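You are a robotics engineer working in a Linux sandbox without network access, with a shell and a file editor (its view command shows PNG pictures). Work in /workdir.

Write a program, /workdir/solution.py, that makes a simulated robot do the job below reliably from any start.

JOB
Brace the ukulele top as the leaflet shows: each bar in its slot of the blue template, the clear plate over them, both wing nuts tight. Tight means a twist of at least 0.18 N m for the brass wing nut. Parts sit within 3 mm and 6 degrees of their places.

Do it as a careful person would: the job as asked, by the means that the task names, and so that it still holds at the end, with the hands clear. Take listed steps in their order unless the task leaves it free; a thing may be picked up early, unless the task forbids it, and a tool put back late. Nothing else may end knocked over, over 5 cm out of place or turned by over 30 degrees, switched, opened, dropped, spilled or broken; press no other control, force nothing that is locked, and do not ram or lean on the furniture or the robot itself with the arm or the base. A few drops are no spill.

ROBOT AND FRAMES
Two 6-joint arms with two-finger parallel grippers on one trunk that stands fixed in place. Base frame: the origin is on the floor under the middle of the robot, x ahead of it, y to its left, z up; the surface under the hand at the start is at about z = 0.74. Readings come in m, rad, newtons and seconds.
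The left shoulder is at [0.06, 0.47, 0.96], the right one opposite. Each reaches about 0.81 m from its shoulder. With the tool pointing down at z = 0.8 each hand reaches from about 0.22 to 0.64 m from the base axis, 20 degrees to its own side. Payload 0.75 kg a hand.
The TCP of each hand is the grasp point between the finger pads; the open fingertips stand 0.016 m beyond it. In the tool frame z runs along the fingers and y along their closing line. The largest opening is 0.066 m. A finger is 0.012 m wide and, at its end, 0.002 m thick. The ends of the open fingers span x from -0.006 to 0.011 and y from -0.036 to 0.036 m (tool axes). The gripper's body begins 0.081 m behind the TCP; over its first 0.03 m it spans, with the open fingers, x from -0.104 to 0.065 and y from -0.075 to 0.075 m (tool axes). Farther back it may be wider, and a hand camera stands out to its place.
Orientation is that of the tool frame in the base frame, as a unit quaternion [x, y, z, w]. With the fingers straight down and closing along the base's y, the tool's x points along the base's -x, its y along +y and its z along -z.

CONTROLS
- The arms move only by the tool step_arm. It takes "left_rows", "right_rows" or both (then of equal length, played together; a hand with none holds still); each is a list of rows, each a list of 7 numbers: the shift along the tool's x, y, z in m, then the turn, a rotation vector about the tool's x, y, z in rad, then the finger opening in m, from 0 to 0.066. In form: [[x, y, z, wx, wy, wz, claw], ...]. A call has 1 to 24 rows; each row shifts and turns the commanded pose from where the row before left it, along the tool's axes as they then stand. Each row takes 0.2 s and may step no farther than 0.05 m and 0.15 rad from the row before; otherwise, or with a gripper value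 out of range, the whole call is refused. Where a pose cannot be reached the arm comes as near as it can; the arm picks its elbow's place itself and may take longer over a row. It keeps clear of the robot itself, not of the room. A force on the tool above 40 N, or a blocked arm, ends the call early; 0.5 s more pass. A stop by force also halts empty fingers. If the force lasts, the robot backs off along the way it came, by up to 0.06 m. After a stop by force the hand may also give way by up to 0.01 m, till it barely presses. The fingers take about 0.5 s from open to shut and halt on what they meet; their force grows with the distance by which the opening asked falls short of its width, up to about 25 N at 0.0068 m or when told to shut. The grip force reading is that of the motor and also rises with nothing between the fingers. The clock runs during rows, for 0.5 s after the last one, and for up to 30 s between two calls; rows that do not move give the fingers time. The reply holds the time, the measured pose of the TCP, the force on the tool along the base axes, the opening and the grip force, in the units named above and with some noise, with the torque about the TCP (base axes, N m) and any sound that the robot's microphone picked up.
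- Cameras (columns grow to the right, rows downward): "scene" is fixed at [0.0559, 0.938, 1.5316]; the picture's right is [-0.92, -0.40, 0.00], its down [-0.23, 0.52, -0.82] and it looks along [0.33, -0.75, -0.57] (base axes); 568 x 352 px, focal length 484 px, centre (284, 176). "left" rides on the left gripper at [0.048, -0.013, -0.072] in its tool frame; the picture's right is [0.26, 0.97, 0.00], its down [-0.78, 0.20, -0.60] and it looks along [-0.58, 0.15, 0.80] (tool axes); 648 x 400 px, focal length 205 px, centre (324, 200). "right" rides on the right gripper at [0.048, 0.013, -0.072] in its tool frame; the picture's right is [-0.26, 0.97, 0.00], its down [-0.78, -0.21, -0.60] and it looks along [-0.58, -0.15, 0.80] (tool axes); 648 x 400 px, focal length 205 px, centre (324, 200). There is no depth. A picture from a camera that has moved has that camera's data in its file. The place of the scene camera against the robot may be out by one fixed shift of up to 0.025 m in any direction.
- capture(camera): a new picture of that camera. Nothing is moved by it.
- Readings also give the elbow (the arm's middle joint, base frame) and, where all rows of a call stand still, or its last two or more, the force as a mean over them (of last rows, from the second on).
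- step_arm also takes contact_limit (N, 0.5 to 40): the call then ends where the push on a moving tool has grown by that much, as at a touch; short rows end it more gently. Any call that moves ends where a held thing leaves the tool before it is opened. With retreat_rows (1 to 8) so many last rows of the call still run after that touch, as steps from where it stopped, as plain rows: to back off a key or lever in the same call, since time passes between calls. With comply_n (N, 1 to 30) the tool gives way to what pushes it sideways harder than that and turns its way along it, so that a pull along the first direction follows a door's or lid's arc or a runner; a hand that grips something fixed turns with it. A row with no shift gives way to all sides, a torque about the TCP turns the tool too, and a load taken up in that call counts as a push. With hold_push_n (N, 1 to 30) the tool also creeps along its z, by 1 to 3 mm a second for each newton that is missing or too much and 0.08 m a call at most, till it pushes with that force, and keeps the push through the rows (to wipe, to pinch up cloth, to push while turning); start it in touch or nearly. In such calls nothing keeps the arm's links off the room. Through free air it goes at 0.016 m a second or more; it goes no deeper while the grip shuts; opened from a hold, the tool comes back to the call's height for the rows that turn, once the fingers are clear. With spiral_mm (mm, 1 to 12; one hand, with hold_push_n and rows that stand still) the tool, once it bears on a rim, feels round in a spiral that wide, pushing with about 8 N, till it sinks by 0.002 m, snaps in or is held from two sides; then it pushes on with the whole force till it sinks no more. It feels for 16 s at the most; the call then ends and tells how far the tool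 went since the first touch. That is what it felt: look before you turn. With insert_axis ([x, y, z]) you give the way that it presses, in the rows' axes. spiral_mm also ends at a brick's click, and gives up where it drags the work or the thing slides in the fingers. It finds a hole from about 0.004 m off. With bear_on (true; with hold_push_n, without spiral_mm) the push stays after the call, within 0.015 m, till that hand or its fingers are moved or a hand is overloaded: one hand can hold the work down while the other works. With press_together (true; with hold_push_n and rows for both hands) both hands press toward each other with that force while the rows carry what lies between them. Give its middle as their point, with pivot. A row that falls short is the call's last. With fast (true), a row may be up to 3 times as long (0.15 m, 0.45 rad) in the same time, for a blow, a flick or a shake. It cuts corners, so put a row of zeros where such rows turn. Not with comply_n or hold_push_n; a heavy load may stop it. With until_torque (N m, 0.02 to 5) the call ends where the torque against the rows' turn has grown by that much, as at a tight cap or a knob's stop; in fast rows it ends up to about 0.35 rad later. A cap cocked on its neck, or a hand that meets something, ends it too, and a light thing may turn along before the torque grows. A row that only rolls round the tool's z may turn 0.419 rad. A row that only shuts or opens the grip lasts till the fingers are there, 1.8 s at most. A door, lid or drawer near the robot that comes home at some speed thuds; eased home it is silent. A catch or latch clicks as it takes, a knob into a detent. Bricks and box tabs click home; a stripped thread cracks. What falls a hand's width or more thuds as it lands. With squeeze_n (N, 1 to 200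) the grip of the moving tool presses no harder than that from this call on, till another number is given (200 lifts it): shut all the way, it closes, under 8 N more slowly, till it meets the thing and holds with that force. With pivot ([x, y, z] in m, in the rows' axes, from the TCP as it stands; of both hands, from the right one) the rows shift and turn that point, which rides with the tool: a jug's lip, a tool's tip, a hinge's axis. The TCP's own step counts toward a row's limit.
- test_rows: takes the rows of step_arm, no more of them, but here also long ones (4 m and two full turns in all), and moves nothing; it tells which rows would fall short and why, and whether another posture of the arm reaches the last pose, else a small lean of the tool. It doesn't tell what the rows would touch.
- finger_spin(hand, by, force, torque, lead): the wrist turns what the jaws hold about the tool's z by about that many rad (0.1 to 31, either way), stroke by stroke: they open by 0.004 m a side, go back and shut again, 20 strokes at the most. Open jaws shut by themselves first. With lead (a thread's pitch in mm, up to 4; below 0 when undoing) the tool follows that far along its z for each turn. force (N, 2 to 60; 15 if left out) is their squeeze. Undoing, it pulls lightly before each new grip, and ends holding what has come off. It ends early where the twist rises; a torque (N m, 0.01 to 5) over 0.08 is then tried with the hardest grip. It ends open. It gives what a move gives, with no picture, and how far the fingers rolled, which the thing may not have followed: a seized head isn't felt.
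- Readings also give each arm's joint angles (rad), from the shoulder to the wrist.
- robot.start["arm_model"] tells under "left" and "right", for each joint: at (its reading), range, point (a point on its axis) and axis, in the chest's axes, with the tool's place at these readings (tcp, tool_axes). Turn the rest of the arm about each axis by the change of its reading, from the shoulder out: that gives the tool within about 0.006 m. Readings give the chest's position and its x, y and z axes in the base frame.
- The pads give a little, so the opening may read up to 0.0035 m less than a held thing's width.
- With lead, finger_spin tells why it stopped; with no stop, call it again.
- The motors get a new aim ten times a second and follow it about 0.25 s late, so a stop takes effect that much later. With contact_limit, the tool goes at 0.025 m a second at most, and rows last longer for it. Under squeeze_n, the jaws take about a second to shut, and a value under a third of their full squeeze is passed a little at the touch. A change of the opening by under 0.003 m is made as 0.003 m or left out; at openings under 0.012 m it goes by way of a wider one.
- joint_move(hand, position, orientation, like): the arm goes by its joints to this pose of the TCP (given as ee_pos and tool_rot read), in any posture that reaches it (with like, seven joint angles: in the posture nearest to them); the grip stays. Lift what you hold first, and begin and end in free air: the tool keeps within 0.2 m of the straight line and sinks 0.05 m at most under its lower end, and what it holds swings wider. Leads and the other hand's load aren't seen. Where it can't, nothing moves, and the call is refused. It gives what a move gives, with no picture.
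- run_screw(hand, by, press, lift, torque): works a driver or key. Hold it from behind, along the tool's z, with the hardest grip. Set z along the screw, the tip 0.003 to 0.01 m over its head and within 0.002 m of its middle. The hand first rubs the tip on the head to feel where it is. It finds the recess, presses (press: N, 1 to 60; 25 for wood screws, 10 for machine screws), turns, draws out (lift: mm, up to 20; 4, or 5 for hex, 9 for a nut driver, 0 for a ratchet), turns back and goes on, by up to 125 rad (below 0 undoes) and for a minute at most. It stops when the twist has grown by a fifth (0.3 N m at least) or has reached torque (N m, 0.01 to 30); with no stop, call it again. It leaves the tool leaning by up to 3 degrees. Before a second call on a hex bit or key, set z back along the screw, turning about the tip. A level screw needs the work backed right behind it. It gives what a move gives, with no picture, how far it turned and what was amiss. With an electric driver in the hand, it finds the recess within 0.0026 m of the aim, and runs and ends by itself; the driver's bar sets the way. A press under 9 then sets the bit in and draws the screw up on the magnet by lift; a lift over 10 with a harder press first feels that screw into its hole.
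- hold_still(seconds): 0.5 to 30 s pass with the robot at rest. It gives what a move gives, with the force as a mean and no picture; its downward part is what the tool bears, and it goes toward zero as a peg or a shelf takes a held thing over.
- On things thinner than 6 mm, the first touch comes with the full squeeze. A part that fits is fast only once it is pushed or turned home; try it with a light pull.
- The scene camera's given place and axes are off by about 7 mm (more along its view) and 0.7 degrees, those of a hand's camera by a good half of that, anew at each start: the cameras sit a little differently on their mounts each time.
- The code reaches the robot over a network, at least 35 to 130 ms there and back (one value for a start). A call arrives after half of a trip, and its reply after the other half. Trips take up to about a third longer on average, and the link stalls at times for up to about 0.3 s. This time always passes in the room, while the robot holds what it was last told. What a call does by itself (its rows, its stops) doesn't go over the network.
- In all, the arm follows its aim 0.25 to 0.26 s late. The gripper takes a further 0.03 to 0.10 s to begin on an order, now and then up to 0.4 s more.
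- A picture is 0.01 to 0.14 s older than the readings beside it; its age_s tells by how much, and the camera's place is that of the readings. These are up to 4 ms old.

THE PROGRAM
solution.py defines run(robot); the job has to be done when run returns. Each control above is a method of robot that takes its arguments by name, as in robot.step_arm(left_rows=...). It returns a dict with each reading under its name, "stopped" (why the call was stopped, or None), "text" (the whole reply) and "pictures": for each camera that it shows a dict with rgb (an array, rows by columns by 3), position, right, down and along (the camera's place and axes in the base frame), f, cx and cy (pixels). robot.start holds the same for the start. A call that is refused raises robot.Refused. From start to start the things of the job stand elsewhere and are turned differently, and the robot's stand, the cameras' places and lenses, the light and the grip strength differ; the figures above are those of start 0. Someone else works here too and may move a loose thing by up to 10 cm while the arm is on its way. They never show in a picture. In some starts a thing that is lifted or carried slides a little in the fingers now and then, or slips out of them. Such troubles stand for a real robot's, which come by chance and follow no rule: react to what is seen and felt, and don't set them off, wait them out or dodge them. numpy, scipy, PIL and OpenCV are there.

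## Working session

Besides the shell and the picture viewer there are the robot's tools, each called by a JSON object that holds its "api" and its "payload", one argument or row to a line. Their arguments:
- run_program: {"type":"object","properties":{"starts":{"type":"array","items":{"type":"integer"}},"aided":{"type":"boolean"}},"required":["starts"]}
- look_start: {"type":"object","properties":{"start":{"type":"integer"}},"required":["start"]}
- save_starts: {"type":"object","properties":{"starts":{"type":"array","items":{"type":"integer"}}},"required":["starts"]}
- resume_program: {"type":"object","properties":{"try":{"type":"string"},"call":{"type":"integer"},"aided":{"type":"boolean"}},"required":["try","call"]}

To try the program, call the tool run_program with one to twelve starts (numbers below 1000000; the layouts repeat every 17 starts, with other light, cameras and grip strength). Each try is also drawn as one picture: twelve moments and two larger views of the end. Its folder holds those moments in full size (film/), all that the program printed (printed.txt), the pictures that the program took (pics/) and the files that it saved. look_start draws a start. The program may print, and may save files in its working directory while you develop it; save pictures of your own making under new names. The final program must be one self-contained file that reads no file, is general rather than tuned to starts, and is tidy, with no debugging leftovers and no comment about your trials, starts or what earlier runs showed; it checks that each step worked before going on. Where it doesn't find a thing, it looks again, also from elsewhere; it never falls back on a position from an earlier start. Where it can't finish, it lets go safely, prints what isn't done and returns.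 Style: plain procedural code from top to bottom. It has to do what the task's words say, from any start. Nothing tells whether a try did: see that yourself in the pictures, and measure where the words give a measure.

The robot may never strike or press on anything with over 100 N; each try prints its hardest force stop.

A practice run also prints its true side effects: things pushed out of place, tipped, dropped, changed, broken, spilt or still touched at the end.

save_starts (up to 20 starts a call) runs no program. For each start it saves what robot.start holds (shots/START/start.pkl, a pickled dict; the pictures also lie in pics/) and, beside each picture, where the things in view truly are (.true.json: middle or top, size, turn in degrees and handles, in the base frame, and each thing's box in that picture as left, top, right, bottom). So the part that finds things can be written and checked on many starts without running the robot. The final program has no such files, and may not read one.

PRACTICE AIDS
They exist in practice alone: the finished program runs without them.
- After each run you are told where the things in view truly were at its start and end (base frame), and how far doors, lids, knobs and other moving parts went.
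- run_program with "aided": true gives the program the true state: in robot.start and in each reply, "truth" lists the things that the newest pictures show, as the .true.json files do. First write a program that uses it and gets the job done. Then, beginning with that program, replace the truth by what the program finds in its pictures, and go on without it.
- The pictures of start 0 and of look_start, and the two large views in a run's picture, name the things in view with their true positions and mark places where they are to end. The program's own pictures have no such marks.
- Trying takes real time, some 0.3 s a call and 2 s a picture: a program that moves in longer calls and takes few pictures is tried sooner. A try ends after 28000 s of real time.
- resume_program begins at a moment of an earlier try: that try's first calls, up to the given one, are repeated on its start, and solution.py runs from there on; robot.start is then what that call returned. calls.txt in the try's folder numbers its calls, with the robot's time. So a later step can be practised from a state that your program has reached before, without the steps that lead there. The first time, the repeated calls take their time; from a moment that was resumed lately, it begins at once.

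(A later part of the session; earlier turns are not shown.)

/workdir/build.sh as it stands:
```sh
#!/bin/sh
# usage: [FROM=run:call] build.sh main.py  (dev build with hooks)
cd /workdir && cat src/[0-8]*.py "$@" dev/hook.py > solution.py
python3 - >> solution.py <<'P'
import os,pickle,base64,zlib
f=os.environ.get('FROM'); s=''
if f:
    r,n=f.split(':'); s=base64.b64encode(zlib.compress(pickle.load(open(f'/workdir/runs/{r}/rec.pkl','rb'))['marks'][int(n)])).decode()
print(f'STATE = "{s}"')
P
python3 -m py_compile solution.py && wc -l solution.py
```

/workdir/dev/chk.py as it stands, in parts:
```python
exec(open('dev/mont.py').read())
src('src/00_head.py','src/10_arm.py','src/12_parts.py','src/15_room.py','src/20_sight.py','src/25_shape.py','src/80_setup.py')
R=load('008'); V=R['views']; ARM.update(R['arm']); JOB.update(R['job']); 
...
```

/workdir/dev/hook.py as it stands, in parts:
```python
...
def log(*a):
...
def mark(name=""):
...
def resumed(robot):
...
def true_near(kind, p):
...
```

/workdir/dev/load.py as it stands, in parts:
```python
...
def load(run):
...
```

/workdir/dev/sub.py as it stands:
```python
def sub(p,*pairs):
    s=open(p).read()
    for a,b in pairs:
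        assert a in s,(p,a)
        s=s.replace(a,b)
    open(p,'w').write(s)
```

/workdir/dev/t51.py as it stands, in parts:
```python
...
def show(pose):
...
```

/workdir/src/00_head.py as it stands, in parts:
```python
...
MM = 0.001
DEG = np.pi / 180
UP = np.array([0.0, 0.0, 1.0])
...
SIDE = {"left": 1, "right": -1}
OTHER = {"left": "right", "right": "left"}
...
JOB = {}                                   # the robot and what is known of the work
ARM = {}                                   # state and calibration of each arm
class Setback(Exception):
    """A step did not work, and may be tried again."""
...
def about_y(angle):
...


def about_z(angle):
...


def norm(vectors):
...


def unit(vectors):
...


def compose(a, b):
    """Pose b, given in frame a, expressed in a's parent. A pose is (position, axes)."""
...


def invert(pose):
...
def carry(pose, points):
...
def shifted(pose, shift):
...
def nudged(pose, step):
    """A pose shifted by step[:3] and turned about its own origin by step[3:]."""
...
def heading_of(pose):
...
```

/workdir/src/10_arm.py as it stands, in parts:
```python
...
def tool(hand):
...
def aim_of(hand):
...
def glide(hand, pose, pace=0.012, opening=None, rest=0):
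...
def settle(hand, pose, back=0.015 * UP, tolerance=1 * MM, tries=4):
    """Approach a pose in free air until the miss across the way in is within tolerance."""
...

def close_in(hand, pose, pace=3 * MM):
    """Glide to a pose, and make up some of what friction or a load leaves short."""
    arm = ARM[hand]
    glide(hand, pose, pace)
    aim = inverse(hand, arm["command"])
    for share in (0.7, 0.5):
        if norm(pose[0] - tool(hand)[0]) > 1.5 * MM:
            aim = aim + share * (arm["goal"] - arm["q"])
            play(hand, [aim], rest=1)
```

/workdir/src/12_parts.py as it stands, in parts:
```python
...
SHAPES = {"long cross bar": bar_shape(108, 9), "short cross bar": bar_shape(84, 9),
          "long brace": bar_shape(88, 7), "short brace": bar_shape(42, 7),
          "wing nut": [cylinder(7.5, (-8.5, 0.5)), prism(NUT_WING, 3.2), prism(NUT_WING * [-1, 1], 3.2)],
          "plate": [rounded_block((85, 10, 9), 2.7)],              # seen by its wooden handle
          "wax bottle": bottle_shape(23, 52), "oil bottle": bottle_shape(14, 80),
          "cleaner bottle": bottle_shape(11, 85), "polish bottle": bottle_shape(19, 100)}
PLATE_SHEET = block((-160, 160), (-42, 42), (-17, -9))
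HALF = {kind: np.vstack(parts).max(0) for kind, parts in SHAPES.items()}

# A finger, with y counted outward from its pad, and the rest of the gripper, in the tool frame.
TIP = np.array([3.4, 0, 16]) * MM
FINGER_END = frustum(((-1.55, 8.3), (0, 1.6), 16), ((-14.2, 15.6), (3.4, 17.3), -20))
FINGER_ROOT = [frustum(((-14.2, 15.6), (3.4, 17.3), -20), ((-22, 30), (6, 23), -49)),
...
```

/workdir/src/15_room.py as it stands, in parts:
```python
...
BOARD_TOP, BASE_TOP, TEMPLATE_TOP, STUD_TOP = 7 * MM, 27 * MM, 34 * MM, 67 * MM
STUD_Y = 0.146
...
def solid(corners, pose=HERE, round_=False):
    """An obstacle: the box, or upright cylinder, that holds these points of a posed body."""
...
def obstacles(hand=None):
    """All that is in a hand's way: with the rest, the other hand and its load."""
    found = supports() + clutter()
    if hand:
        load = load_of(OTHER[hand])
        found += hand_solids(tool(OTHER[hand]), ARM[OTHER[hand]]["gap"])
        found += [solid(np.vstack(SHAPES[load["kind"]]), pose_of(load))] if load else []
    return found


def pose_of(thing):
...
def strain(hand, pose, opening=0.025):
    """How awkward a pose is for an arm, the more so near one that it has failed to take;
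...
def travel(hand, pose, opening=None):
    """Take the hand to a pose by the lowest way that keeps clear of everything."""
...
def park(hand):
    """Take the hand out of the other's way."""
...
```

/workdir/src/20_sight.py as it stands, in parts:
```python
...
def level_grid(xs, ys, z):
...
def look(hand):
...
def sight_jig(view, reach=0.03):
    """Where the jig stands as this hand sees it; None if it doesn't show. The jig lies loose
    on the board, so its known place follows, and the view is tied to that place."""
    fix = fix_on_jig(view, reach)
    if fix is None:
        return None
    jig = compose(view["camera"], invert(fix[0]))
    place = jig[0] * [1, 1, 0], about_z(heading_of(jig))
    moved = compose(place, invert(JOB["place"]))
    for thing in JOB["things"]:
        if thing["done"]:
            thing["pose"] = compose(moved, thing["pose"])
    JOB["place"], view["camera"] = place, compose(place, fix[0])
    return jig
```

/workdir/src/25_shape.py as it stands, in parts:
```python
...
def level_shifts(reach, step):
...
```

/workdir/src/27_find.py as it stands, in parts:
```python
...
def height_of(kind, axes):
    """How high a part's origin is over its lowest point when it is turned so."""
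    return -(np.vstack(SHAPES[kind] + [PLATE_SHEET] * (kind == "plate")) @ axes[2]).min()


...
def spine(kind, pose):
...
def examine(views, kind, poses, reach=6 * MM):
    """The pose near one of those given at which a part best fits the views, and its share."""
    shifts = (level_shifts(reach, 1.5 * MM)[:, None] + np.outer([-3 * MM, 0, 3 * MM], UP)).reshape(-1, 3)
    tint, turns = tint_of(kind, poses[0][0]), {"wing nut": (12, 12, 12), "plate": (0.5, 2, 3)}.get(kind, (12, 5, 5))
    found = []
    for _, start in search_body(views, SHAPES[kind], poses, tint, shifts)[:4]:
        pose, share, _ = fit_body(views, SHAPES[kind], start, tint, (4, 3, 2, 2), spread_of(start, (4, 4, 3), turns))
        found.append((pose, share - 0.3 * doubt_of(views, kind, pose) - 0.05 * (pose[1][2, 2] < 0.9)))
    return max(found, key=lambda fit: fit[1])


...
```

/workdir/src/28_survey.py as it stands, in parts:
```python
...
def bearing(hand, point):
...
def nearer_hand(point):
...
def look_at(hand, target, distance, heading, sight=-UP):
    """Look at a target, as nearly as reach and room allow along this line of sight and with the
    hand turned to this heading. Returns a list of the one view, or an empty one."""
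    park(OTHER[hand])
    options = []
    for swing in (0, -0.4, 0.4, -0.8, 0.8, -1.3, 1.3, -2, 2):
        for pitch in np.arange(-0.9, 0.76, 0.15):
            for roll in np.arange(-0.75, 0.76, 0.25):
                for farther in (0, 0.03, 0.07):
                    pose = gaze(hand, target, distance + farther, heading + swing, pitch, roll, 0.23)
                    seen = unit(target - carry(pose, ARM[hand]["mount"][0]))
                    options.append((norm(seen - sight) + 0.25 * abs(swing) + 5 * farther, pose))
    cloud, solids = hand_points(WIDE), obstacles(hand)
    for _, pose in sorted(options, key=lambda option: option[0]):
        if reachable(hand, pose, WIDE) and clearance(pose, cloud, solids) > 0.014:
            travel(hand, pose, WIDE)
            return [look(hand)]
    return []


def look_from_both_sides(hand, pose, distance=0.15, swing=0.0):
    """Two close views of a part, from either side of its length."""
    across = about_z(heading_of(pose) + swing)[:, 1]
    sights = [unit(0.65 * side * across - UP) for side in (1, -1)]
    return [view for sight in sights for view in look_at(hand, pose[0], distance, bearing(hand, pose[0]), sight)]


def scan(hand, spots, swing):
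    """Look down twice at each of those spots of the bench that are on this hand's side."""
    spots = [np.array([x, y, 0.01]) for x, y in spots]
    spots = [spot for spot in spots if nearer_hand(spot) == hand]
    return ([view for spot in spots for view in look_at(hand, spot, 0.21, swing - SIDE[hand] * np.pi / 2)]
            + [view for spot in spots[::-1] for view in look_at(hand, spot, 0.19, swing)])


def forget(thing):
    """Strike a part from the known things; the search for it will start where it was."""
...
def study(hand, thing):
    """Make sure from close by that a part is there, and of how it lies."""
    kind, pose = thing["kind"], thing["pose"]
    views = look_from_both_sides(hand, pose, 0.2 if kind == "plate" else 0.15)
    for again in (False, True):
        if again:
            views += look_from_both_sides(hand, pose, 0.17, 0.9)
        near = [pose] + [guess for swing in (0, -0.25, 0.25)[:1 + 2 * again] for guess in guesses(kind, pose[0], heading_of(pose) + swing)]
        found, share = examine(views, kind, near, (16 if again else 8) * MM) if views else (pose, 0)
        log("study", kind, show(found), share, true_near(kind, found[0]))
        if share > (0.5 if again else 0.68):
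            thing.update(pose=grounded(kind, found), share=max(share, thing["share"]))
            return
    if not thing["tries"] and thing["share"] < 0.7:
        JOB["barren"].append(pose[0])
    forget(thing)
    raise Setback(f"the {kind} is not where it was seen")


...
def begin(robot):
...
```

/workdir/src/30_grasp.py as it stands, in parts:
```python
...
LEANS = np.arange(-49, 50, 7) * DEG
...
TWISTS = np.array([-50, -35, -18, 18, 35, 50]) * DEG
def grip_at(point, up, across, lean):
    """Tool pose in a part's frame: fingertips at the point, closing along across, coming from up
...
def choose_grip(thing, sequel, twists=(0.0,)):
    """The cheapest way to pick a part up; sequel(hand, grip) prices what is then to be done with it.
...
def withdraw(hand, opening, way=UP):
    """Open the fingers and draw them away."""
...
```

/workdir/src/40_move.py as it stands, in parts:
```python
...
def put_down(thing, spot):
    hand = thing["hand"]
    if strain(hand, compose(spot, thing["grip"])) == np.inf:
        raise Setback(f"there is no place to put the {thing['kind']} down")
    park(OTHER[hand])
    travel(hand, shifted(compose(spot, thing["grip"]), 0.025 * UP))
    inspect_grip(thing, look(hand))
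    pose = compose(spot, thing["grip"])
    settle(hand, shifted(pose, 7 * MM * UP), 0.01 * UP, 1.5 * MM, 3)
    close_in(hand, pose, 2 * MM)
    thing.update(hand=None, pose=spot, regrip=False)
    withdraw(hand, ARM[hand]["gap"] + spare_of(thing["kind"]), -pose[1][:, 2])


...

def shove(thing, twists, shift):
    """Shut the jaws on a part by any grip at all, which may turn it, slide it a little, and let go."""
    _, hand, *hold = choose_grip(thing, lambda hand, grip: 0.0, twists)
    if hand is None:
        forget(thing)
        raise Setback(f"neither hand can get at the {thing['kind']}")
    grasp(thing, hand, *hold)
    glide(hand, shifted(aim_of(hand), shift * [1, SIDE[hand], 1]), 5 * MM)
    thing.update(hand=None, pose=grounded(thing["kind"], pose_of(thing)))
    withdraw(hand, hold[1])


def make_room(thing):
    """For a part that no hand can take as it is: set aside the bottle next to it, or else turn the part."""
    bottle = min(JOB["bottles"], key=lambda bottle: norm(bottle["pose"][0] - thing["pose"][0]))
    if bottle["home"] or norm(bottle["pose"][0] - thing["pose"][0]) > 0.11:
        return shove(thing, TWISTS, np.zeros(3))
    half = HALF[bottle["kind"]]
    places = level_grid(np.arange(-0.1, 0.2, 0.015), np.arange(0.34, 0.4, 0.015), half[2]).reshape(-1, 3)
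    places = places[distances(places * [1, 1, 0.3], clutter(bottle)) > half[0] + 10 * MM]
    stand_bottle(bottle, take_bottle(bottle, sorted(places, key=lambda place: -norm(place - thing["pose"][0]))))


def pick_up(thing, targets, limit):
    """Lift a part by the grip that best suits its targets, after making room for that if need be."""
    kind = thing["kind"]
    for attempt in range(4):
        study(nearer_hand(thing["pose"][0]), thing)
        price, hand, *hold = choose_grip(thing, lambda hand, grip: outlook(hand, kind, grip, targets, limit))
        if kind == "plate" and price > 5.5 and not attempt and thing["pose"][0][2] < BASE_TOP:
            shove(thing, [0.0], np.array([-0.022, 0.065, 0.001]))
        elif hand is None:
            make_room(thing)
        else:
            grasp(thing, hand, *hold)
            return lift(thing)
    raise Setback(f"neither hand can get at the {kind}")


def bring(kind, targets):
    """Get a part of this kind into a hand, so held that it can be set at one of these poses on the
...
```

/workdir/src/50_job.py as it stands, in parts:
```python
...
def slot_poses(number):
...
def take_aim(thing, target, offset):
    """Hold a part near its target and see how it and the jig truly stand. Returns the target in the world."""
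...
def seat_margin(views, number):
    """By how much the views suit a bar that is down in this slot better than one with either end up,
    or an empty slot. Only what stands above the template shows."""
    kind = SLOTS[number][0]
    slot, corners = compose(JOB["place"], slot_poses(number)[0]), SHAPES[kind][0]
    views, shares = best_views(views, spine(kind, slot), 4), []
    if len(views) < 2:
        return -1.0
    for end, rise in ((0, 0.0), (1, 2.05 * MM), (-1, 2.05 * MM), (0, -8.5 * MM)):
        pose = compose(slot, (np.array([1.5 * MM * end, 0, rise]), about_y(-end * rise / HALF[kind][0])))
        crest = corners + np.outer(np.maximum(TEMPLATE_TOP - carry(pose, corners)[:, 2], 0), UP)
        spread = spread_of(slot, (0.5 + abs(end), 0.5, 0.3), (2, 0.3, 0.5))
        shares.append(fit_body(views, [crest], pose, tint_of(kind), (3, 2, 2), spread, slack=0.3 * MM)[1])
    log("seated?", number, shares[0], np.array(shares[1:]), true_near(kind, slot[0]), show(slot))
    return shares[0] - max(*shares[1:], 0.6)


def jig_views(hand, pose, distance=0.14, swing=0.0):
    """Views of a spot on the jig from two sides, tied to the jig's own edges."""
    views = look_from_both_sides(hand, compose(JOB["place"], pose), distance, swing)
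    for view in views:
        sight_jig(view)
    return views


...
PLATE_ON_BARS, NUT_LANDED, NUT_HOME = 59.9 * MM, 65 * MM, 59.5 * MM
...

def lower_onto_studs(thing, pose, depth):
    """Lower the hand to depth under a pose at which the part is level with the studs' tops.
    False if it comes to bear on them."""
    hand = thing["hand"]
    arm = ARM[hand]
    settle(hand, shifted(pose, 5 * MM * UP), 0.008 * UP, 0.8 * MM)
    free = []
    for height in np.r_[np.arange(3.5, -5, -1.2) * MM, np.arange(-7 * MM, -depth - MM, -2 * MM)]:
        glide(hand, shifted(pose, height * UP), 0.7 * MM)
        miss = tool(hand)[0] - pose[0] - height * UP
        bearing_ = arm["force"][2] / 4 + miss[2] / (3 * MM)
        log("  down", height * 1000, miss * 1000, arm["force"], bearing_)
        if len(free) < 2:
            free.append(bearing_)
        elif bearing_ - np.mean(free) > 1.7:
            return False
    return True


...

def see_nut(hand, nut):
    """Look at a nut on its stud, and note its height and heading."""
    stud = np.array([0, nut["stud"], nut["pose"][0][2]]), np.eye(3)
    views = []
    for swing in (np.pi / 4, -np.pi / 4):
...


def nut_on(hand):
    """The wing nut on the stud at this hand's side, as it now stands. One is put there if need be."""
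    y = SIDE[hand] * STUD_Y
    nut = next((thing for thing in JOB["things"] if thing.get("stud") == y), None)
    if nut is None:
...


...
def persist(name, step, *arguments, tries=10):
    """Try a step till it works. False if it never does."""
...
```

```bash
cd /workdir && cp -r src src_bak_2000 && python3 - <<'EOF'
exec(open('dev/sub.py').read())
sub('src/20_sight.py',('''    JOB["place"], view["camera"] = place, compose(place, fix[0])
    return jig
''','''    JOB["place"], view["camera"] = place, compose(place, fix[0])
    return jig


def on_jig(view):
    """A view with its camera's pose given in the frame of the jig as it now stands."""
    sight_jig(view)
    return {**view, "camera": compose(invert(JOB["place"]), view["camera"])}
'''))
sub('src/28_survey.py',('''    park(OTHER[hand])
    options = []
''','''    options = []
'''),
('''    across = about_z(heading_of(pose) + swing)[:, 1]
''','''    park(OTHER[hand])
    across = about_z(heading_of(pose) + swing)[:, 1]
'''),
('''    spots = [spot for spot in spots if nearer_hand(spot) == hand]
''','''    spots = [spot for spot in spots if nearer_hand(spot) == hand]
    if spots:
        park(OTHER[hand])
'''))
sub('src/15_room.py',('''        found += [solid(np.vstack(SHAPES[load["kind"]]), pose_of(load))] if load else []
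''','''        found += [solid(bulk_of(load["kind"]), pose_of(load))] if load else []
'''))
sub('src/12_parts.py',('''

# A finger, with''','''


def bulk_of(kind):
    return np.vstack(SHAPES[kind] + [PLATE_SHEET] * (kind == "plate"))


# A finger, with'''))
sub('src/27_find.py',('''-(np.vstack(SHAPES[kind] + [PLATE_SHEET] * (kind == "plate")) @ axes[2]).min()''','''-(bulk_of(kind) @ axes[2]).min()'''))
s=open('src/50_job.py').read()
a=s.index('def lower_onto_studs'); b=s.index('def nut_on')
new='''def dithered(thing, target, miss):
    """The hand's pose for a part at this target on the jig, a little off after each miss."""
    reach, angle = min(miss, 1) * (0.6 + 0.15 * miss) * MM, 2.4 * (miss + 4 * thing["tries"])
    swing = 2 * reach * np.sin(1.7 * angle)
    return compose(nudged(target, np.array([reach * np.cos(angle), reach * np.sin(angle), 0, 0, 0, swing])), thing["grip"])


def lower_onto_studs(hand, pose, depth):
    """Lower the hand to depth under a pose at which its part is level with the studs' tops.
    False if the part comes to bear on them."""
    settle(hand, shifted(pose, 5 * MM * UP), 0.008 * UP, 0.8 * MM)
    return sink(hand, pose, np.r_[np.arange(3.5, -5, -1.2) * MM, np.arange(-7 * MM, -depth - MM, -2 * MM)])


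def watch_plate(plate):
    """The pose of the held plate in the jig's frame, as its own hand and the free one see it."""
    hand, watcher = plate["hand"], OTHER[plate["hand"]]
    spot = carry(JOB["place"], np.array([0, 0.06 * SIDE[watcher], STUD_TOP]))
    sights = [unit(np.array([x, -0.4 * SIDE[watcher], -1])) for x in (0.7, -0.5)]
    views = [view for sight in sights for view in look_at(watcher, spot, 0.19, bearing(watcher, spot), sight)]
    park(watcher)
    views = [on_jig(view) for view in views + [look(hand)]]
    if ARM[hand]["gap"] < 3 * MM:
        raise Setback("the plate has slipped out")
    held = compose(invert(JOB["place"]), pose_of(plate))
    pose, share = examine(views, "plate", [compose(held, (np.zeros(3), about_y(angle * DEG))) for angle in range(-9, 10, 3)], 24 * MM)
    log("watched", len(views), share, show(pose), "held", show(held), "jig", show(JOB["place"]), true_near("plate", pose[0]), true_near("bracing jig", pose[0]))
    if share < 0.45:
        raise Setback("the plate does not show in the fingers")
    plate["grip"] = compose(invert(compose(JOB["place"], pose)), tool(hand))
    return pose


def lay_plate():
    """Lower the plate over both studs, and let go only once both its ends are seen to be on them."""
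    level = STUD_TOP - PLATE_SHEET[0, 2]
    plate, target = bring("plate", [(level * UP, about_z(angle * DEG)) for angle in (90, -90)])
    hand, holes = plate["hand"], np.outer([-STUD_Y, STUD_Y], [1, 0, 0])
    take_aim(plate, target, 0.025 * UP)
    for miss in range(6):
        watch_plate(plate)
        mark("aimed")
        if lower_onto_studs(hand, dithered(plate, compose(JOB["place"], target), miss), 13 * MM):
            off = carry(watch_plate(plate), holes) - carry(target, holes)
            log("holes", off.ravel() * 1000)
            if off[:, 2].max() < -5 * MM and abs(off[:, :2]).max() < 4.5 * MM:
                break
        glide(hand, shifted(aim_of(hand), (level + 0.014 - pose_of(plate)[0][2]) * UP), 3 * MM)
    else:
        raise Setback("the plate does not go over the studs")
    glide(hand, shifted(aim_of(hand), (PLATE_ON_BARS - pose_of(plate)[0][2]) * UP), 3 * MM)
    seat = PLATE_ON_BARS * UP, target[1]
    plate.update(hand=None, pose=compose(JOB["place"], seat))
    withdraw(hand, 32 * MM)
    tilted = [nudged(seat, np.r_[0, 0, abs(angle) * STUD_Y, angle, 0, 0]) for angle in np.arange(-5, 5.1, 2.5) * DEG]
    pose, share = examine(jig_views(hand, seat, 0.2), "plate", tilted + [shifted(seat, 0.024 * UP)])
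    off = abs(spine("plate", pose) - spine("plate", seat)).max(0)
    log("plate laid", share, off * 1000, show(pose), true_near("plate", pose[0]))
    if share < 0.5 or off.max() > 3.5 * MM:
        plate["pose"] = compose(JOB["place"], pose)
        raise Setback("the plate does not lie flat on the bars")
    plate.update(done=True, pose=compose(JOB["place"], seat))
    mark("plate laid")


def see_nut(hand, nut):
    """Look at a nut on its stud, and note its height and heading."""
    foot, views = np.array([0, nut["stud"]]), []
    poses = [(np.r_[foot, z * MM], about_z(angle * DEG)) for angle in range(0, 180, 12) for z in (60, 66, 73)]
    for swing in (np.pi / 4, -np.pi / 4):
        views += jig_views(hand, (np.r_[foot, nut["pose"][0][2]], np.eye(3)), 0.13, swing)
        pose, share = examine(views, "wing nut", poses, 1.5 * MM)
        log("nut seen", share, show(pose), true_near("wing nut", pose[0]))
        if share > 0.45 and norm(pose[0][:2] - foot) < 3 * MM:
            nut["pose"] = compose(JOB["place"], (np.r_[foot, pose[0][2]], about_z(heading_of(pose))))
            return
    forget(nut)
    raise Setback("the wing nut is not on its stud")


def set_nut(y):
    """Put a loose wing nut on the stud at this y."""
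    targets = [(np.array([0, y, STUD_TOP + HALF["wing nut"][2]]), about_z(angle * DEG)) for angle in range(0, 360, 45)]
    nut, target = bring("wing nut", targets)
    hand = nut["hand"]
    for miss in range(4):
        pose = dithered(nut, take_aim(nut, target, 0.016 * UP), miss)
        mark("aimed")
        if lower_onto_studs(hand, pose, 9 * MM):
            nut.update(pose=compose(JOB["place"], (np.array([0, y, NUT_LANDED]), target[1])), hand=None, done=True, stud=y)
            withdraw(hand, 27 * MM)
            return nut
        glide(hand, shifted(pose, 0.012 * UP), 3 * MM)
    nut["regrip"] = True
    raise Setback("the wing nut does not go over the stud")


'''
s=s[:a]+new+s[b:]
a=s.index('    nut = next((thing for thing in JOB["things"] if thing.get("stud") == y), None)'); b=s.index('    see_nut(hand, nut)\n    mark("nut on")')
s=s[:a]+'    nut = next((thing for thing in JOB["things"] if thing.get("stud") == y), None) or set_nut(y)\n'+s[b:]
open('src/50_job.py','w').write(s)
sub('src/50_job.py',('''    slot, corners = compose(JOB["place"], slot_poses(number)[0]), SHAPES[kind][0]''','''    slot, corners = slot_poses(number)[0], SHAPES[kind][0]'''),
('''    """Views of a spot on the jig from two sides, tied to the jig's own edges."""
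    views = look_from_both_sides(hand, compose(JOB["place"], pose), distance, swing)
    for view in views:
        sight_jig(view)
    return views
''','''    """Views of a spot on the jig from two sides, in the jig's frame."""
    return [on_jig(view) for view in look_from_both_sides(hand, compose(JOB["place"], pose), distance, swing)]
'''))
sub('src/27_find.py',('''    shifts = (level_shifts(reach, 1.5 * MM)[:, None]''','''    if not views:
        return poses[0], 0.0
    shifts = (level_shifts(reach, 1.5 * MM)[:, None]'''))
sub('src/28_survey.py',('''examine(views, kind, near, (16 if again else 8) * MM) if views else (pose, 0)''','''examine(views, kind, near, (16 if again else 8) * MM)'''))
sub('src/10_arm.py',('''def close_in(''','''def sink(hand, pose, heights):
    """Lower the hand through these heights over a pose, the first two in free air. False as soon as it bears on something."""
    arm, free = ARM[hand], []
    for height in heights:
        glide(hand, shifted(pose, height * UP), 0.7 * MM)
        borne = arm["force"][2] / 4 + (tool(hand)[0][2] - pose[0][2] - height) / (3 * MM)
        log("  down", height * 1000, (tool(hand)[0] - pose[0] - height * UP) * 1000, arm["force"], borne)
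        if len(free) < 2:
            free.append(borne)
        elif borne - np.mean(free) > 1.7:
            return False
    return True


def close_in('''))
sub('src/40_move.py',('''def shove(thing, twists, shift):
    """Shut the jaws on a part by any grip at all, which may turn it, slide it a little, and let go."""
    _, hand, *hold = choose_grip(thing, lambda hand, grip: 0.0, twists)
''','''def drag_plate(plate):
    """Press the shut fingers on the plate near one end, and draw it toward that hand's arm."""
    hand = nearer_hand(plate["pose"][0])
    along = plate["pose"][1][:, 0] * np.sign(plate["pose"][1][1, 0]) * SIDE[hand]
    spot = plate["pose"][0] + 0.12 * along + PLATE_SHEET[-1, 2] * UP
    way = np.array([0.145, 0.2 * SIDE[hand], spot[2]]) - spot
    outward = about_z(bearing(hand, spot))
    poses = [grip_at(spot, UP, flip * outward[:, 1], flip * lean) for flip in (1, -1) for lean in LEANS]
    pose = min(poses, key=lambda pose: strain(hand, shifted(pose, -8 * MM * UP)) + 3 * pose[1][2, 2])
    log("drag", hand, show(pose), strain(hand, pose), way * 1000)
    park(OTHER[hand])
    travel(hand, shifted(pose, 0.03 * UP), 0)
    settle(hand, shifted(pose, 0.011 * UP), tolerance=2 * MM)
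    sink(hand, pose, np.arange(9, -10, -1.5) * MM)
    mark("pressed")
    for part in range(4):
        glide(hand, shifted(aim_of(hand), way / 4), 4 * MM)
        log("  dragged", show(tool(hand)), ARM[hand]["force"])
    withdraw(hand, 0)
    plate["pose"] = shifted(plate["pose"], way)


def shove(thing):
    """Turn a part by shutting the jaws on it at a twist."""
    _, hand, *hold = choose_grip(thing, lambda hand, grip: 0.0, TWISTS)
'''),('''    glide(hand, shifted(aim_of(hand), shift * [1, SIDE[hand], 1]), 5 * MM)
''',''),('''return shove(thing, TWISTS, np.zeros(3))''','''return shove(thing)'''),
('''price > 5.5 and not attempt and thing["pose"][0][2] < BASE_TOP:
            shove(thing, [0.0], np.array([-0.022, 0.065, 0.001]))''','''price > 3 and not attempt and thing["pose"][0][2] < BASE_TOP:
            drag_plate(thing)'''))
EOF
cat > dev/plate.py <<'EOF'


def run(robot):
    if not resumed(robot): begin(robot)
    persist("plate", lay_plate, tries=3)
    persist("away", let_go, tries=2)
EOF
FROM=020_start62:434 ./build.sh dev/plate.py
```

```text
2264 solution.py
```

{"api": "resume_program", "payload": {
  "try": "020_start62",
  "call": 434,
  "aided": true
}}

```text
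start 62: the program ran to its end; ended at 1193 s after 136 calls; force stops 0; side effects: none; picture: runs/021_start62/film.png
truly, at the start (base frame, m): long cross bar middle [0.665, 0.292, 0.744], turned -179.0 degrees; short cross bar middle [0.623, 0.223, 0.753], turned -90.0 degrees; long brace middle [0.578, 0.223, 0.753], turned -90.0 degrees; long brace middle [0.533, 0.223, 0.753], turned -90.0 degrees; long brace middle [0.495, 0.246, 0.753], turned 96.0 degrees; short brace middle [0.436, 0.214, 0.753], turned -139.0 degrees; short brace middle [0.357, 0.283, 0.753], turned -160.0 degrees; clear clamping plate middle [0.638, -0.015, 0.76], turned -90.0 degrees; brass wing nut middle [0.494, -0.232, 0.755], turned -160.0 degrees; brass wing nut middle [0.594, -0.243, 0.755], turned -155.0 degrees; fret wax bottle middle [0.433, 0.325, 0.766], turned -90.0 degrees; bracing jig middle [0.463, -0.015, 0.777], turned -90.0 degrees; fretboard oil bottle middle [0.508, 0.325, 0.78], turned -90.0 degrees; string cleaner bottle middle [0.578, 0.325, 0.782], turned -90.0 degrees; green job board middle [0.523, 0.015, 0.743], turned -90.0 degrees; guitar polish bottle middle [0.653, 0.325, 0.79], turned -90.0 degrees
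truly, at the end (base frame, m): long cross bar middle [0.464, -0.107, 0.776], turned 180.0 degrees; short cross bar middle [0.462, -0.034, 0.776], turned 0.0 degrees; long brace middle [0.493, 0.027, 0.776], turned -100.0 degrees; long brace middle [0.463, 0.029, 0.776], turned -90.0 degrees; long brace middle [0.433, 0.027, 0.776], turned 100.0 degrees; short brace middle [0.489, 0.09, 0.776], turned -20.0 degrees; short brace middle [0.435, 0.091, 0.776], turned -160.0 degrees; clear clamping plate middle [0.463, -0.014, 0.795], turned -90.0 degrees; brass wing nut middle [0.494, -0.232, 0.755], turned -160.0 degrees; brass wing nut middle [0.594, -0.243, 0.755], turned -155.0 degrees; fret wax bottle middle [0.433, 0.325, 0.766], turned -90.0 degrees; wooden care kit middle [0.498, -0.4, 0.755], turned -90.0 degrees; fretboard oil bottle middle [0.508, 0.325, 0.78], turned -90.0 degrees; black foam pad middle [0.574, 0.571, 0.851]; string cleaner bottle middle [0.578, 0.325, 0.782], turned -90.0 degrees
plate: the plate is not where it was seen
```

```bash
cd /workdir && grep -v -E "calib|candidate|stops so far|stroke|twist" runs/021_start62/log.txt | cut -c1-230 | head -80
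```

```text
[455 993s] study plate (174.8,-0.2,24.5 y90.0 p0.1 r0.3) 0.794 (175,0,20 y-90 T0)
[455 993s] plan plate 13.216 right (-66.8,1.5,14.1 y14.0 p24.5 r148.9) 36.109 3.709
[455 993s] drag right (169.6,-123.7,30.4 y-146.2 p-35.0 r180.0) 0.318 [-29.88 -79.82   0.  ]
[458 1001s]   down 9.0 [0.29 0.97 1.54] [-3.3 -2.   3. ] 1.263
[459 1003s]   down 7.5 [ 0.19  0.76 -0.58] [-7.6 -4.4  3.5] 0.681
[460 1004s]   down 6.0 [0.6  1.03 0.88] [1.2 0.7 1.3] 0.617
[461 1005s]   down 4.5 [0.46 0.91 0.85] [-5.3 -3.   1.9] 0.759
[462 1006s]   down 3.0 [0.3  1.31 1.55] [-4.5 -1.6  2.3] 1.093
[463 1007s]   down 1.5 [0.51 1.36 2.28] [-5.9 -3.1  4.3] 1.835
[464 1008s]   down 0.0 [1.01 1.65 4.16] [-1.  -1.   2.8] 2.085
[465 1010s]   down -1.5 [1.25 1.78 5.48] [-7.1 -4.8  6.5] 3.45
[465 1010s] MARK pressed
[466 1012s]   dragged (159.1,-133.4,34.0 y-145.1 p-35.7 r-179.8) [9.5 6.3 0.3]
[467 1013s]   dragged (152.2,-151.1,34.0 y-145.2 p-35.8 r-179.9) [9.2 6.3 0.3]
[468 1015s]   dragged (145.5,-170.7,34.2 y-145.0 p-35.9 r-179.9) [ 7.5  6.1 -0.3]
[469 1017s]   dragged (138.4,-190.7,34.1 y-145.1 p-35.9 r-179.8) [6.9 5.5 0.3]
[475 1026s] study plate (159.9,-72.0,27.7 y87.9 p0.8 r0.4) 0.462 (162,-46,20 y-93 T0)
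[479 1031s] study plate (160.7,-63.5,26.4 y87.7 p0.6 r0.3) 0.491 (162,-46,20 y-93 T0)
[479 1031s] SETBACK plate the plate is not where it was seen
[499 1065s] study plate (162.0,-45.9,24.9 y87.2 p-0.2 r1.2) 0.89 (162,-46,20 y-93 T0)
[499 1065s] plan plate 5.637 right (-23.3,3.0,16.1 y-169.2 p-26.0 r-156.5) 41.122 6.218
[499 1065s] drag right (153.9,-167.1,32.5 y-148.8 p-21.0 r180.0) 0.235 [-11.07 -34.2    0.  ]
[502 1072s]   down 9.0 [-2.08 -0.68 -3.46] [-10.2  -5.6   2.6] -0.503
[503 1074s]   down 7.5 [-2.16 -0.78 -3.23] [-8.6 -3.8  2.1] -0.552
[504 1075s]   down 6.0 [-1.46 -0.26 -1.54] [0.8 0.  1.6] -0.114
[505 1076s]   down 4.5 [-1.79 -0.54 -1.43] [-3.1 -1.5  2.7] 0.197
[506 1077s]   down 3.0 [-1.82 -0.22 -1.25] [-5.2 -2.9  2.5] 0.209
[507 1078s]   down 1.5 [-1.35 -0.07  0.29] [-6.  -3.4  4.4] 1.196
[507 1078s] MARK pressed
[508 1080s]   dragged (150.4,-169.0,34.3 y-147.9 p-21.6 r-179.9) [11.3  7.4 -0.9]
[509 1081s]   dragged (146.8,-176.8,34.1 y-147.8 p-21.3 r-179.9) [10.6  7.4 -1.2]
[510 1082s]   dragged (143.5,-184.8,34.3 y-147.5 p-21.4 r-179.9) [11.6  5.9 -0.5]
[511 1083s]   dragged (141.0,-191.7,34.2 y-147.6 p-21.5 r180.0) [10.2  6.5 -1. ]
[517 1092s] study plate (157.4,-69.6,28.3 y87.9 p1.5 r0.1) 0.473 (160,-53,20 y-93 T0)
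[521 1097s] study plate (157.8,-61.0,27.6 y87.6 p1.2 r-1.1) 0.617 (160,-53,20 y-93 T0)
[521 1097s] plan plate 3.714 right (-29.2,1.4,11.0 y7.3 p27.1 r164.2) 39.761 9.982
[523 1105s] refine plate (159.3,-50.1,27.8 y87.0 p-0.5 r-1.2) 0.533 [ 1.5  10.86  0.2 ] (160,-53,20 y-93 T0)
[529 1114s] gap plate 22.0 [-0.61 -0.96  0.48] [2.7 0.5 2.5]
[533 1119s] grip plate 0.736 [-2.22 -0.25  4.09 42.05 -9.73 10.7 ] (160.5,-50.5,62.1 y87.4 p-1.6 r-12.6) (160,-53,58 y-92 T10)
[533 1119s] held plate 1.394
[535 1124s] grip plate 0.77 [-1.91 -0.18 -0.16 11.54 18.41 11.43] (-0.9,-1.4,102.2 y89.9 p0.7 r1.4) (-1,-2,99 y-90 T3)
[535 1124s] aim (-1.4,-0.6,-0.7 y-0.2 p-0.4 r0.1) (0,0,37 y-90 T0)
[542 1142s] watched 3 0.706 (-1.5,-2.0,101.5 y89.9 p1.5 r1.5) held (-0.8,-1.6,100.3 y90.1 p0.5 r1.5) jig (-1.3,-0.4,-0.0 y-0.2 p0.0 r0.0) (-2,-2,97 y-90 T3) (0,0,37 y-90 T0)
[542 1142s] MARK aimed
[545 1149s]   down 3.5 [-0.57  0.44 -0.09] [1.2 1.3 0. ] -0.031
[546 1150s]   down 2.3 [-0.66  0.43  0.23] [-0.8 -1.1  0. ] 0.076
[547 1151s]   down 1.1 [-0.48  0.62  1.17] [-0.9 -1.6  1.3] 0.715
[548 1152s]   down -0.1 [-0.53  0.84  1.52] [-1.3 -1.6  1.2] 0.808
[549 1153s]   down -1.3 [-0.37  1.    1.64] [-0.4 -0.5  1. ] 0.796
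[550 1154s]   down -2.5 [-0.41  0.76  1.45] [-1.5 -0.8 -0.1] 0.459
[551 1155s]   down -3.7 [-0.17  0.71  1.58] [0.7 1.3 0.3] 0.602
[552 1156s]   down -4.9 [-0.4   0.73  0.95] [0.3 0.2 0.5] 0.443
[553 1158s]   down -7.0 [-0.48  0.42 -0.49] [-0.5 -1.7  0.9] 0.063
[554 1159s]   down -9.0 [-0.1   0.62  0.9 ] [-0.3  0.4  0.8] 0.498
[555 1160s]   down -11.0 [-0.2   0.67 -0.2 ] [-0.3 -1.4  0.7] 0.108
[556 1161s]   down -13.0 [-0.29  0.57  0.59] [-0.6 -0.3  0.9] 0.421
[562 1174s] watched 3 0.79 (-1.2,0.7,69.7 y90.0 p0.6 r0.1) held (-1.4,0.5,68.5 y90.2 p-0.2 r0.2) jig (-1.0,-1.3,-0.0 y0.0 p0.0 r0.0) (-1,0,64 y-90 T1) (0,0,37 y-90 T0)
[562 1174s] holes [ -1.15   0.68 -15.87  -1.2    0.67 -12.74]
[569 1188s] plate laid 0.636 [1.19 0.92 2.28] (-0.8,-0.9,62.0 y90.2 p0.1 r0.3) (0,1,55 y-90 T0)
[569 1188s] MARK plate laid
[570 1193s] MARK end
[570 1193s] real time 374.95 cpu 33.112 MB 250.892
```

```bash
cd /workdir && python3 - <<'EOF'
exec(open('dev/sub.py').read())
sub('src/40_move.py',('''    mark("pressed")
''','''    glide(hand, shifted(aim_of(hand), -4 * MM * UP), 2 * MM)
    mark("pressed")
'''),('''way = np.array([0.145, 0.2 * SIDE[hand], spot[2]]) - spot''','''way = np.array([0.143, 0.205 * SIDE[hand], spot[2]]) - spot'''),
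('''    withdraw(hand, 0)
    plate["pose"] = shifted(plate["pose"], way)
''','''    plate["pose"] = shifted(plate["pose"], 0.7 * way)
    withdraw(hand, 0)
'''),
('''price > 3 and not attempt and''','''price > 3 + 2 * attempt and attempt < 3 and'''))
sub('src/27_find.py',('''    shifts = (level_shifts(reach, 1.5 * MM)[:, None] + np.outer([-3 * MM, 0, 3 * MM], UP)).reshape(-1, 3)
''','''    along, across = (np.arange(-end, end + MM, 1.5 * MM) for end in (reach * (4 if kind == "plate" else 1), reach))
    shifts = np.vstack([level_grid(along, across, z * MM).reshape(-1, 3) for z in (-3, 0, 3)]) @ about_z(heading_of(poses[0])).T
'''))
sub('src/50_job.py',('''for angle in range(-9, 10, 3)], 24 * MM)''','''for angle in range(-9, 10, 3)])'''),
('''if share < 0.5 or off.max() > 3.5 * MM:''','''if share < 0.45 or off.max() > 5.5 * MM:'''))
EOF
grep -n "def level_grid" -A4 src/20_sight.py; FROM=020_start62:434 ./build.sh dev/plate.py
```

```text
71:def level_grid(xs, ys, z):
72-    return np.stack([*np.meshgrid(xs, ys, indexing="ij"), np.full((len(xs), len(ys)), z)], -1)
73-
74-
75-def picture_normals(view, points, tangents, outward):
2266 solution.py
```

{"api": "resume_program", "payload": {
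  "try": "020_start62",
  "call": 434,
  "aided": true
}}

```text
start 62: the program ran to its end; ended at 1146 s after 105 calls; force stops 0; side effects: none; picture: runs/022_start62/film.png
truly, at the start (base frame, m): long cross bar middle [0.665, 0.292, 0.744], turned -179.0 degrees; short cross bar middle [0.623, 0.223, 0.753], turned -90.0 degrees; long brace middle [0.578, 0.223, 0.753], turned -90.0 degrees; long brace middle [0.533, 0.223, 0.753], turned -90.0 degrees; long brace middle [0.495, 0.246, 0.753], turned 96.0 degrees; short brace middle [0.436, 0.214, 0.753], turned -139.0 degrees; short brace middle [0.357, 0.283, 0.753], turned -160.0 degrees; clear clamping plate middle [0.638, -0.015, 0.76], turned -90.0 degrees; brass wing nut middle [0.494, -0.232, 0.755], turned -160.0 degrees; brass wing nut middle [0.594, -0.243, 0.755], turned -155.0 degrees; fret wax bottle middle [0.433, 0.325, 0.766], turned -90.0 degrees; bracing jig middle [0.463, -0.015, 0.777], turned -90.0 degrees; fretboard oil bottle middle [0.508, 0.325, 0.78], turned -90.0 degrees; string cleaner bottle middle [0.578, 0.325, 0.782], turned -90.0 degrees; green job board middle [0.523, 0.015, 0.743], turned -90.0 degrees; guitar polish bottle middle [0.653, 0.325, 0.79], turned -90.0 degrees
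truly, at the end (base frame, m): long cross bar middle [0.464, -0.107, 0.776], turned -180.0 degrees; short cross bar middle [0.462, -0.034, 0.776], turned 0.0 degrees; long brace middle [0.493, 0.027, 0.776], turned -100.0 degrees; long brace middle [0.463, 0.029, 0.776], turned -90.0 degrees; long brace middle [0.433, 0.027, 0.776], turned 100.0 degrees; short brace middle [0.489, 0.09, 0.776], turned -20.0 degrees; short brace middle [0.435, 0.091, 0.776], turned -160.0 degrees; clear clamping plate middle [0.463, -0.017, 0.795], turned -90.0 degrees; brass wing nut middle [0.494, -0.232, 0.755], turned -160.0 degrees; brass wing nut middle [0.594, -0.244, 0.755], turned -160.0 degrees; fret wax bottle middle [0.433, 0.325, 0.766], turned -90.0 degrees; wooden care kit middle [0.498, -0.4, 0.755], turned -90.0 degrees; fretboard oil bottle middle [0.508, 0.325, 0.78], turned -90.0 degrees; black foam pad middle [0.574, 0.571, 0.851]; string cleaner bottle middle [0.578, 0.325, 0.782], turned -90.0 degrees
```

```bash
cd /workdir && grep -v -E "calib|stops so far|stroke|twist" runs/022_start62/log.txt | grep -v " down "| cut -c1-230 | head -80;  FROM=020_start67:560 ./build.sh dev/plate.py
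```

```text
[451 985s] candidate plate (175.3,-0.7,25.3 y89.9 p-0.1 r0.1) 0.882
[455 994s] study plate (174.7,-0.3,24.6 y89.9 p-0.1 r0.3) 0.779 (175,0,20 y-90 T0)
[455 994s] plan plate 13.205 right (-66.8,1.5,14.1 y14.0 p24.5 r148.9) 36.109 3.709
[455 994s] drag right (169.2,-123.9,30.8 y-146.2 p-35.0 r180.0) 0.314 [-31.53 -84.67   0.  ]
[467 1014s] MARK pressed
[468 1016s]   dragged (160.5,-131.6,33.8 y-145.5 p-36.5 r179.6) [9.1 6.9 2.7]
[469 1018s]   dragged (151.9,-150.0,34.2 y-145.3 p-36.6 r179.7) [7.7 6.6 2.2]
[470 1020s]   dragged (144.9,-172.8,34.3 y-145.2 p-36.4 r179.9) [8.5 5.8 2.9]
[471 1022s]   dragged (136.8,-194.0,34.2 y-145.1 p-36.3 r-179.9) [8.  5.7 2.3]
[477 1032s] study plate (157.9,-59.7,26.4 y87.2 p0.3 r0.3) 0.84 (157,-61,20 y-93 T0)
[477 1032s] plan plate 3.952 right (-29.2,1.5,11.0 y7.3 p27.1 r164.2) 39.761 9.982
[480 1040s] refine plate (157.7,-58.3,24.0 y86.7 p-2.9 r-1.0) 0.792 [-0.27  1.4  -2.39] (157,-61,20 y-93 T0)
[483 1046s] gap plate 22.3 [-1.1  -1.44 -0.97] [3.  0.6 5.3]
[487 1050s] grip plate 0.75 [ 0.19 -0.1   1.47 23.44 33.    9.66] (158.5,-57.9,61.3 y87.5 p-1.7 r-13.5) (159,-60,58 y-92 T13)
[487 1050s] held plate 0.735
[489 1055s] grip plate 0.798 [-0.78 -0.03 -0.82 -2.17 23.67  3.25] (-4.1,-4.8,97.0 y90.1 p0.7 r0.6) (-4,-5,93 y-90 T2)
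[489 1055s] aim (-1.0,-0.8,-1.1 y-0.0 p-0.3 r0.1) (0,0,37 y-90 T0)
[495 1069s] watched 3 0.773 (-4.6,-4.4,98.1 y90.1 p1.3 r0.2) held (-4.0,-4.1,96.6 y90.2 p0.7 r0.7) jig (-1.1,-0.9,-0.0 y-0.1 p0.0 r0.0) (-5,-5,93 y-90 T2) (0,0,37 y-90 T0)
[495 1069s] MARK aimed
[512 1099s] watched 3 0.802 (-1.3,1.5,94.2 y90.3 p-0.5 r0.5) held (-1.0,1.4,94.6 y90.4 p-0.0 r0.3) jig (-1.2,-0.9,-0.0 y-0.0 p0.0 r0.0) (-1,1,89 y-90 T1) (0,0,37 y-90 T0)
[512 1099s] MARK aimed
[531 1127s] watched 3 0.808 (-1.1,-0.2,70.9 y89.9 p0.2 r0.3) held (-1.6,-0.2,69.6 y89.9 p-0.1 r0.1) jig (-0.9,-1.5,-0.0 y-0.0 p0.0 r0.0) (-1,-2,65 y-90 T1) (0,0,37 y-90 T0)
[531 1127s] holes [ -1.4   -0.23 -13.58  -0.82  -0.23 -12.59]
[538 1140s] plate laid 0.634 [1.5  0.94 2.14] (-1.4,-0.9,61.7 y89.9 p0.2 r0.4) (0,-2,55 y-90 T0)
[538 1140s] MARK plate laid
[539 1146s] MARK end
[539 1146s] real time 290.698 cpu 20.182 MB 199.756
2266 solution.py
```

{"api": "resume_program", "payload": {
  "try": "020_start67",
  "call": 560,
  "aided": true
}}

```text
start 67: the program ran to its end; ended at 1372 s after 75 calls; force stops 0; side effects: none; picture: runs/023_start67/film.png
truly, at the start (base frame, m): long cross bar middle [0.668, 0.323, 0.753], turned -90.0 degrees; short cross bar middle [0.623, 0.323, 0.753], turned -90.0 degrees; long brace middle [0.578, 0.323, 0.753], turned -90.0 degrees; long brace middle [0.556, 0.346, 0.753], turned -92.0 degrees; long brace middle [0.488, 0.323, 0.753], turned -90.0 degrees; short brace middle [0.389, 0.366, 0.753], turned 134.0 degrees; short brace middle [0.351, 0.325, 0.752], turned 166.0 degrees; clear clamping plate middle [0.638, 0.085, 0.76], turned -90.0 degrees; brass wing nut middle [0.602, -0.169, 0.747], turned -176.0 degrees; brass wing nut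 middle [0.384, -0.149, 0.755], turned -73.0 degrees; bracing jig middle [0.463, 0.085, 0.777], turned -90.0 degrees; green job board middle [0.523, 0.115, 0.743], turned -90.0 degrees; fret wax bottle middle [0.433, 0.425, 0.766], turned -90.0 degrees; fretboard oil bottle middle [0.508, 0.425, 0.78], turned -90.0 degrees; string cleaner bottle middle [0.578, 0.425, 0.782], turned -90.0 degrees; wooden care kit middle [0.498, -0.3, 0.755], turned -90.0 degrees
truly, at the end (base frame, m): long cross bar middle [0.463, -0.007, 0.776], turned 0.0 degrees; short cross bar middle [0.462, 0.067, 0.776], turned 1.0 degrees; long brace middle [0.431, 0.129, 0.776], turned -79.0 degrees; long brace middle [0.493, 0.128, 0.776], turned 81.0 degrees; long brace middle [0.462, 0.129, 0.776], turned -90.0 degrees; short brace middle [0.434, 0.191, 0.776], turned -160.0 degrees; short brace middle [0.487, 0.191, 0.776], turned 160.0 degrees; clear clamping plate middle [0.462, 0.086, 0.795], turned -89.0 degrees; brass wing nut middle [0.602, -0.169, 0.747], turned -176.0 degrees; brass wing nut middle [0.384, -0.149, 0.755], turned -73.0 degrees; fret wax bottle middle [0.433, 0.425, 0.766], turned -90.0 degrees; fretboard oil bottle middle [0.508, 0.425, 0.78], turned -90.0 degrees; string cleaner bottle middle [0.578, 0.425, 0.782], turned -90.0 degrees; wooden care kit middle [0.498, -0.3, 0.755], turned -90.0 degrees; black foam pad middle [0.574, 0.671, 0.851]; guitar polish bottle middle [0.653, 0.425, 0.79], turned -90.0 degrees
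```

```bash
cd /workdir && grep -v -E "calib|stops so far|stroke|twist" runs/023_start67/log.txt | grep -v " down "| cut -c1-230 | head -80;  FROM=020_start54:300 ./build.sh dev/plate.py
```

```text
[564 1238s] study plate (175.3,-1.1,26.1 y90.0 p-0.2 r1.0) 0.916 (175,0,20 y-90 T0)
[564 1238s] plan plate 5.415 left (23.2,3.0,16.1 y-10.8 p-26.0 r156.5) 41.122 6.218
[564 1238s] drag left (173.0,120.1,32.8 y153.0 p-21.0 r180.0) 0.238 [-32.3   86.07   0.  ]
[573 1254s] MARK pressed
[574 1256s]   dragged (163.6,129.6,34.8 y152.5 p-21.8 r-179.8) [11.  -6.4  0.1]
[575 1258s]   dragged (154.1,149.9,34.6 y152.2 p-21.9 r-179.8) [ 8.6 -5.4  2.1]
[576 1260s]   dragged (146.2,170.6,34.6 y152.2 p-21.8 r-179.9) [ 9.2 -5.   0.8]
[577 1262s]   dragged (138.3,193.7,34.8 y152.1 p-21.9 r-179.9) [ 8.7 -3.8  1.1]
[583 1271s] study plate (160.6,50.2,25.4 y92.7 p-0.1 r1.5) 0.882 (160,51,20 y-87 T0)
[583 1271s] plan plate 2.449 left (10.5,1.0,8.8 y176.3 p27.8 r-172.1) 38.045 13.745
[586 1280s] refine plate (160.7,46.4,20.6 y92.6 p1.0 r0.8) 0.748 [ 0.13 -3.84 -4.82] (160,51,20 y-87 T0)
[594 1294s] gap plate 20.6 [-2.71  1.3  -4.28] [-6.8  2.3  7.8]
[598 1299s] grip plate 0.901 [ 0.48  0.02 -2.95  0.51  0.78  7.93] (161.1,50.1,58.2 y92.2 p1.9 r-6.6) (161,52,55 y-88 T4)
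[598 1299s] held plate 0.429
[600 1304s]   slid? 0.499 [  0.27  -0.18  -0.46 -18.21   7.73 -10.94]
[600 1304s] grip plate 0.561 [ -0.11  -0.2   -0.56 -11.52  12.04  -8.59] (-4.2,4.2,97.4 y90.8 p0.2 r1.4) (-4,5,94 y-89 T3)
[600 1304s] aim (-1.0,0.2,-0.5 y0.8 p-0.1 r-0.1) (-1,0,37 y-90 T0)
[606 1319s] watched 3 0.691 (-3.2,4.7,100.8 y90.2 p-0.8 r1.4) held (-3.3,3.8,100.3 y90.1 p-0.0 r1.3) jig (-1.1,0.3,-0.0 y0.8 p0.0 r0.0) (-4,5,97 y-89 T3) (-1,0,37 y-90 T0)
[606 1319s] MARK aimed
[627 1353s] watched 3 0.649 (-0.5,0.8,70.2 y90.1 p-0.2 r0.7) held (-1.0,1.4,69.1 y90.0 p-0.1 r0.2) jig (-0.8,0.4,-0.0 y0.7 p0.0 r0.0) (-2,2,66 y-90 T1) (-1,0,37 y-90 T0)
[627 1353s] holes [ -0.32   0.76 -13.18  -0.74   0.76 -14.45]
[634 1367s] plate laid 0.743 [1.54 0.67 1.11] (-1.3,0.7,60.5 y90.2 p-0.3 r1.8) (-1,1,55 y-89 T0)
[634 1367s] MARK plate laid
[635 1372s] MARK end
[635 1372s] real time 325.947 cpu 14.997 MB 156.66
2266 solution.py
```

{"api": "resume_program", "payload": {
  "try": "020_start54",
  "call": 300,
  "aided": true
}}

```text
start 54: the program ran to its end; ended at 783 s after 57 calls; force stops 0; side effects: none; picture: runs/024_start54/film.png
truly, at the start (base frame, m): long cross bar middle [0.477, 0.391, 0.753], turned -118.0 degrees; long brace middle [0.428, 0.373, 0.753], turned -90.0 degrees; long brace middle [0.383, 0.373, 0.753], turned -90.0 degrees; long brace middle [0.338, 0.373, 0.753], turned -90.0 degrees; short brace middle [0.222, 0.323, 0.753], turned 179.0 degrees; short brace middle [0.308, 0.371, 0.753], turned 89.0 degrees; clear clamping plate middle [0.488, 0.135, 0.76], turned -90.0 degrees; brass wing nut middle [0.466, -0.06, 0.755], turned -11.0 degrees; brass wing nut middle [0.313, -0.085, 0.755], turned -93.0 degrees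; bracing jig middle [0.313, 0.135, 0.777], turned -90.0 degrees; fretboard oil bottle middle [0.358, 0.475, 0.78], turned -90.0 degrees; green job board middle [0.373, 0.165, 0.743], turned -90.0 degrees; string cleaner bottle middle [0.428, 0.475, 0.782], turned -90.0 degrees; fret wax bottle middle [0.283, 0.475, 0.766], turned -90.0 degrees; guitar polish bottle middle [0.503, 0.475, 0.79], turned -90.0 degrees; wooden care kit middle [0.348, -0.25, 0.755], turned -90.0 degrees
truly, at the end (base frame, m): long cross bar middle [0.314, 0.043, 0.776], turned 0.0 degrees; short cross bar middle [0.314, 0.117, 0.776], turned 0.0 degrees; long brace middle [0.314, 0.179, 0.776], turned -90.0 degrees; long brace middle [0.345, 0.178, 0.776], turned -100.0 degrees; long brace middle [0.282, 0.179, 0.776], turned -80.0 degrees; short brace middle [0.286, 0.241, 0.776], turned -160.0 degrees; short brace middle [0.34, 0.241, 0.776], turned 160.0 degrees; clear clamping plate middle [0.314, 0.134, 0.795], turned 90.0 degrees; brass wing nut middle [0.466, -0.06, 0.755], turned -11.0 degrees; brass wing nut middle [0.313, -0.085, 0.755], turned -93.0 degrees; fretboard oil bottle middle [0.358, 0.475, 0.78], turned -90.0 degrees; fret wax bottle middle [0.283, 0.475, 0.766], turned -90.0 degrees; string cleaner bottle middle [0.428, 0.475, 0.782], turned -90.0 degrees; guitar polish bottle middle [0.503, 0.475, 0.79], turned -90.0 degrees; wooden care kit middle [0.348, -0.25, 0.755], turned -90.0 degrees; black foam pad middle [0.424, 0.721, 0.851]
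```

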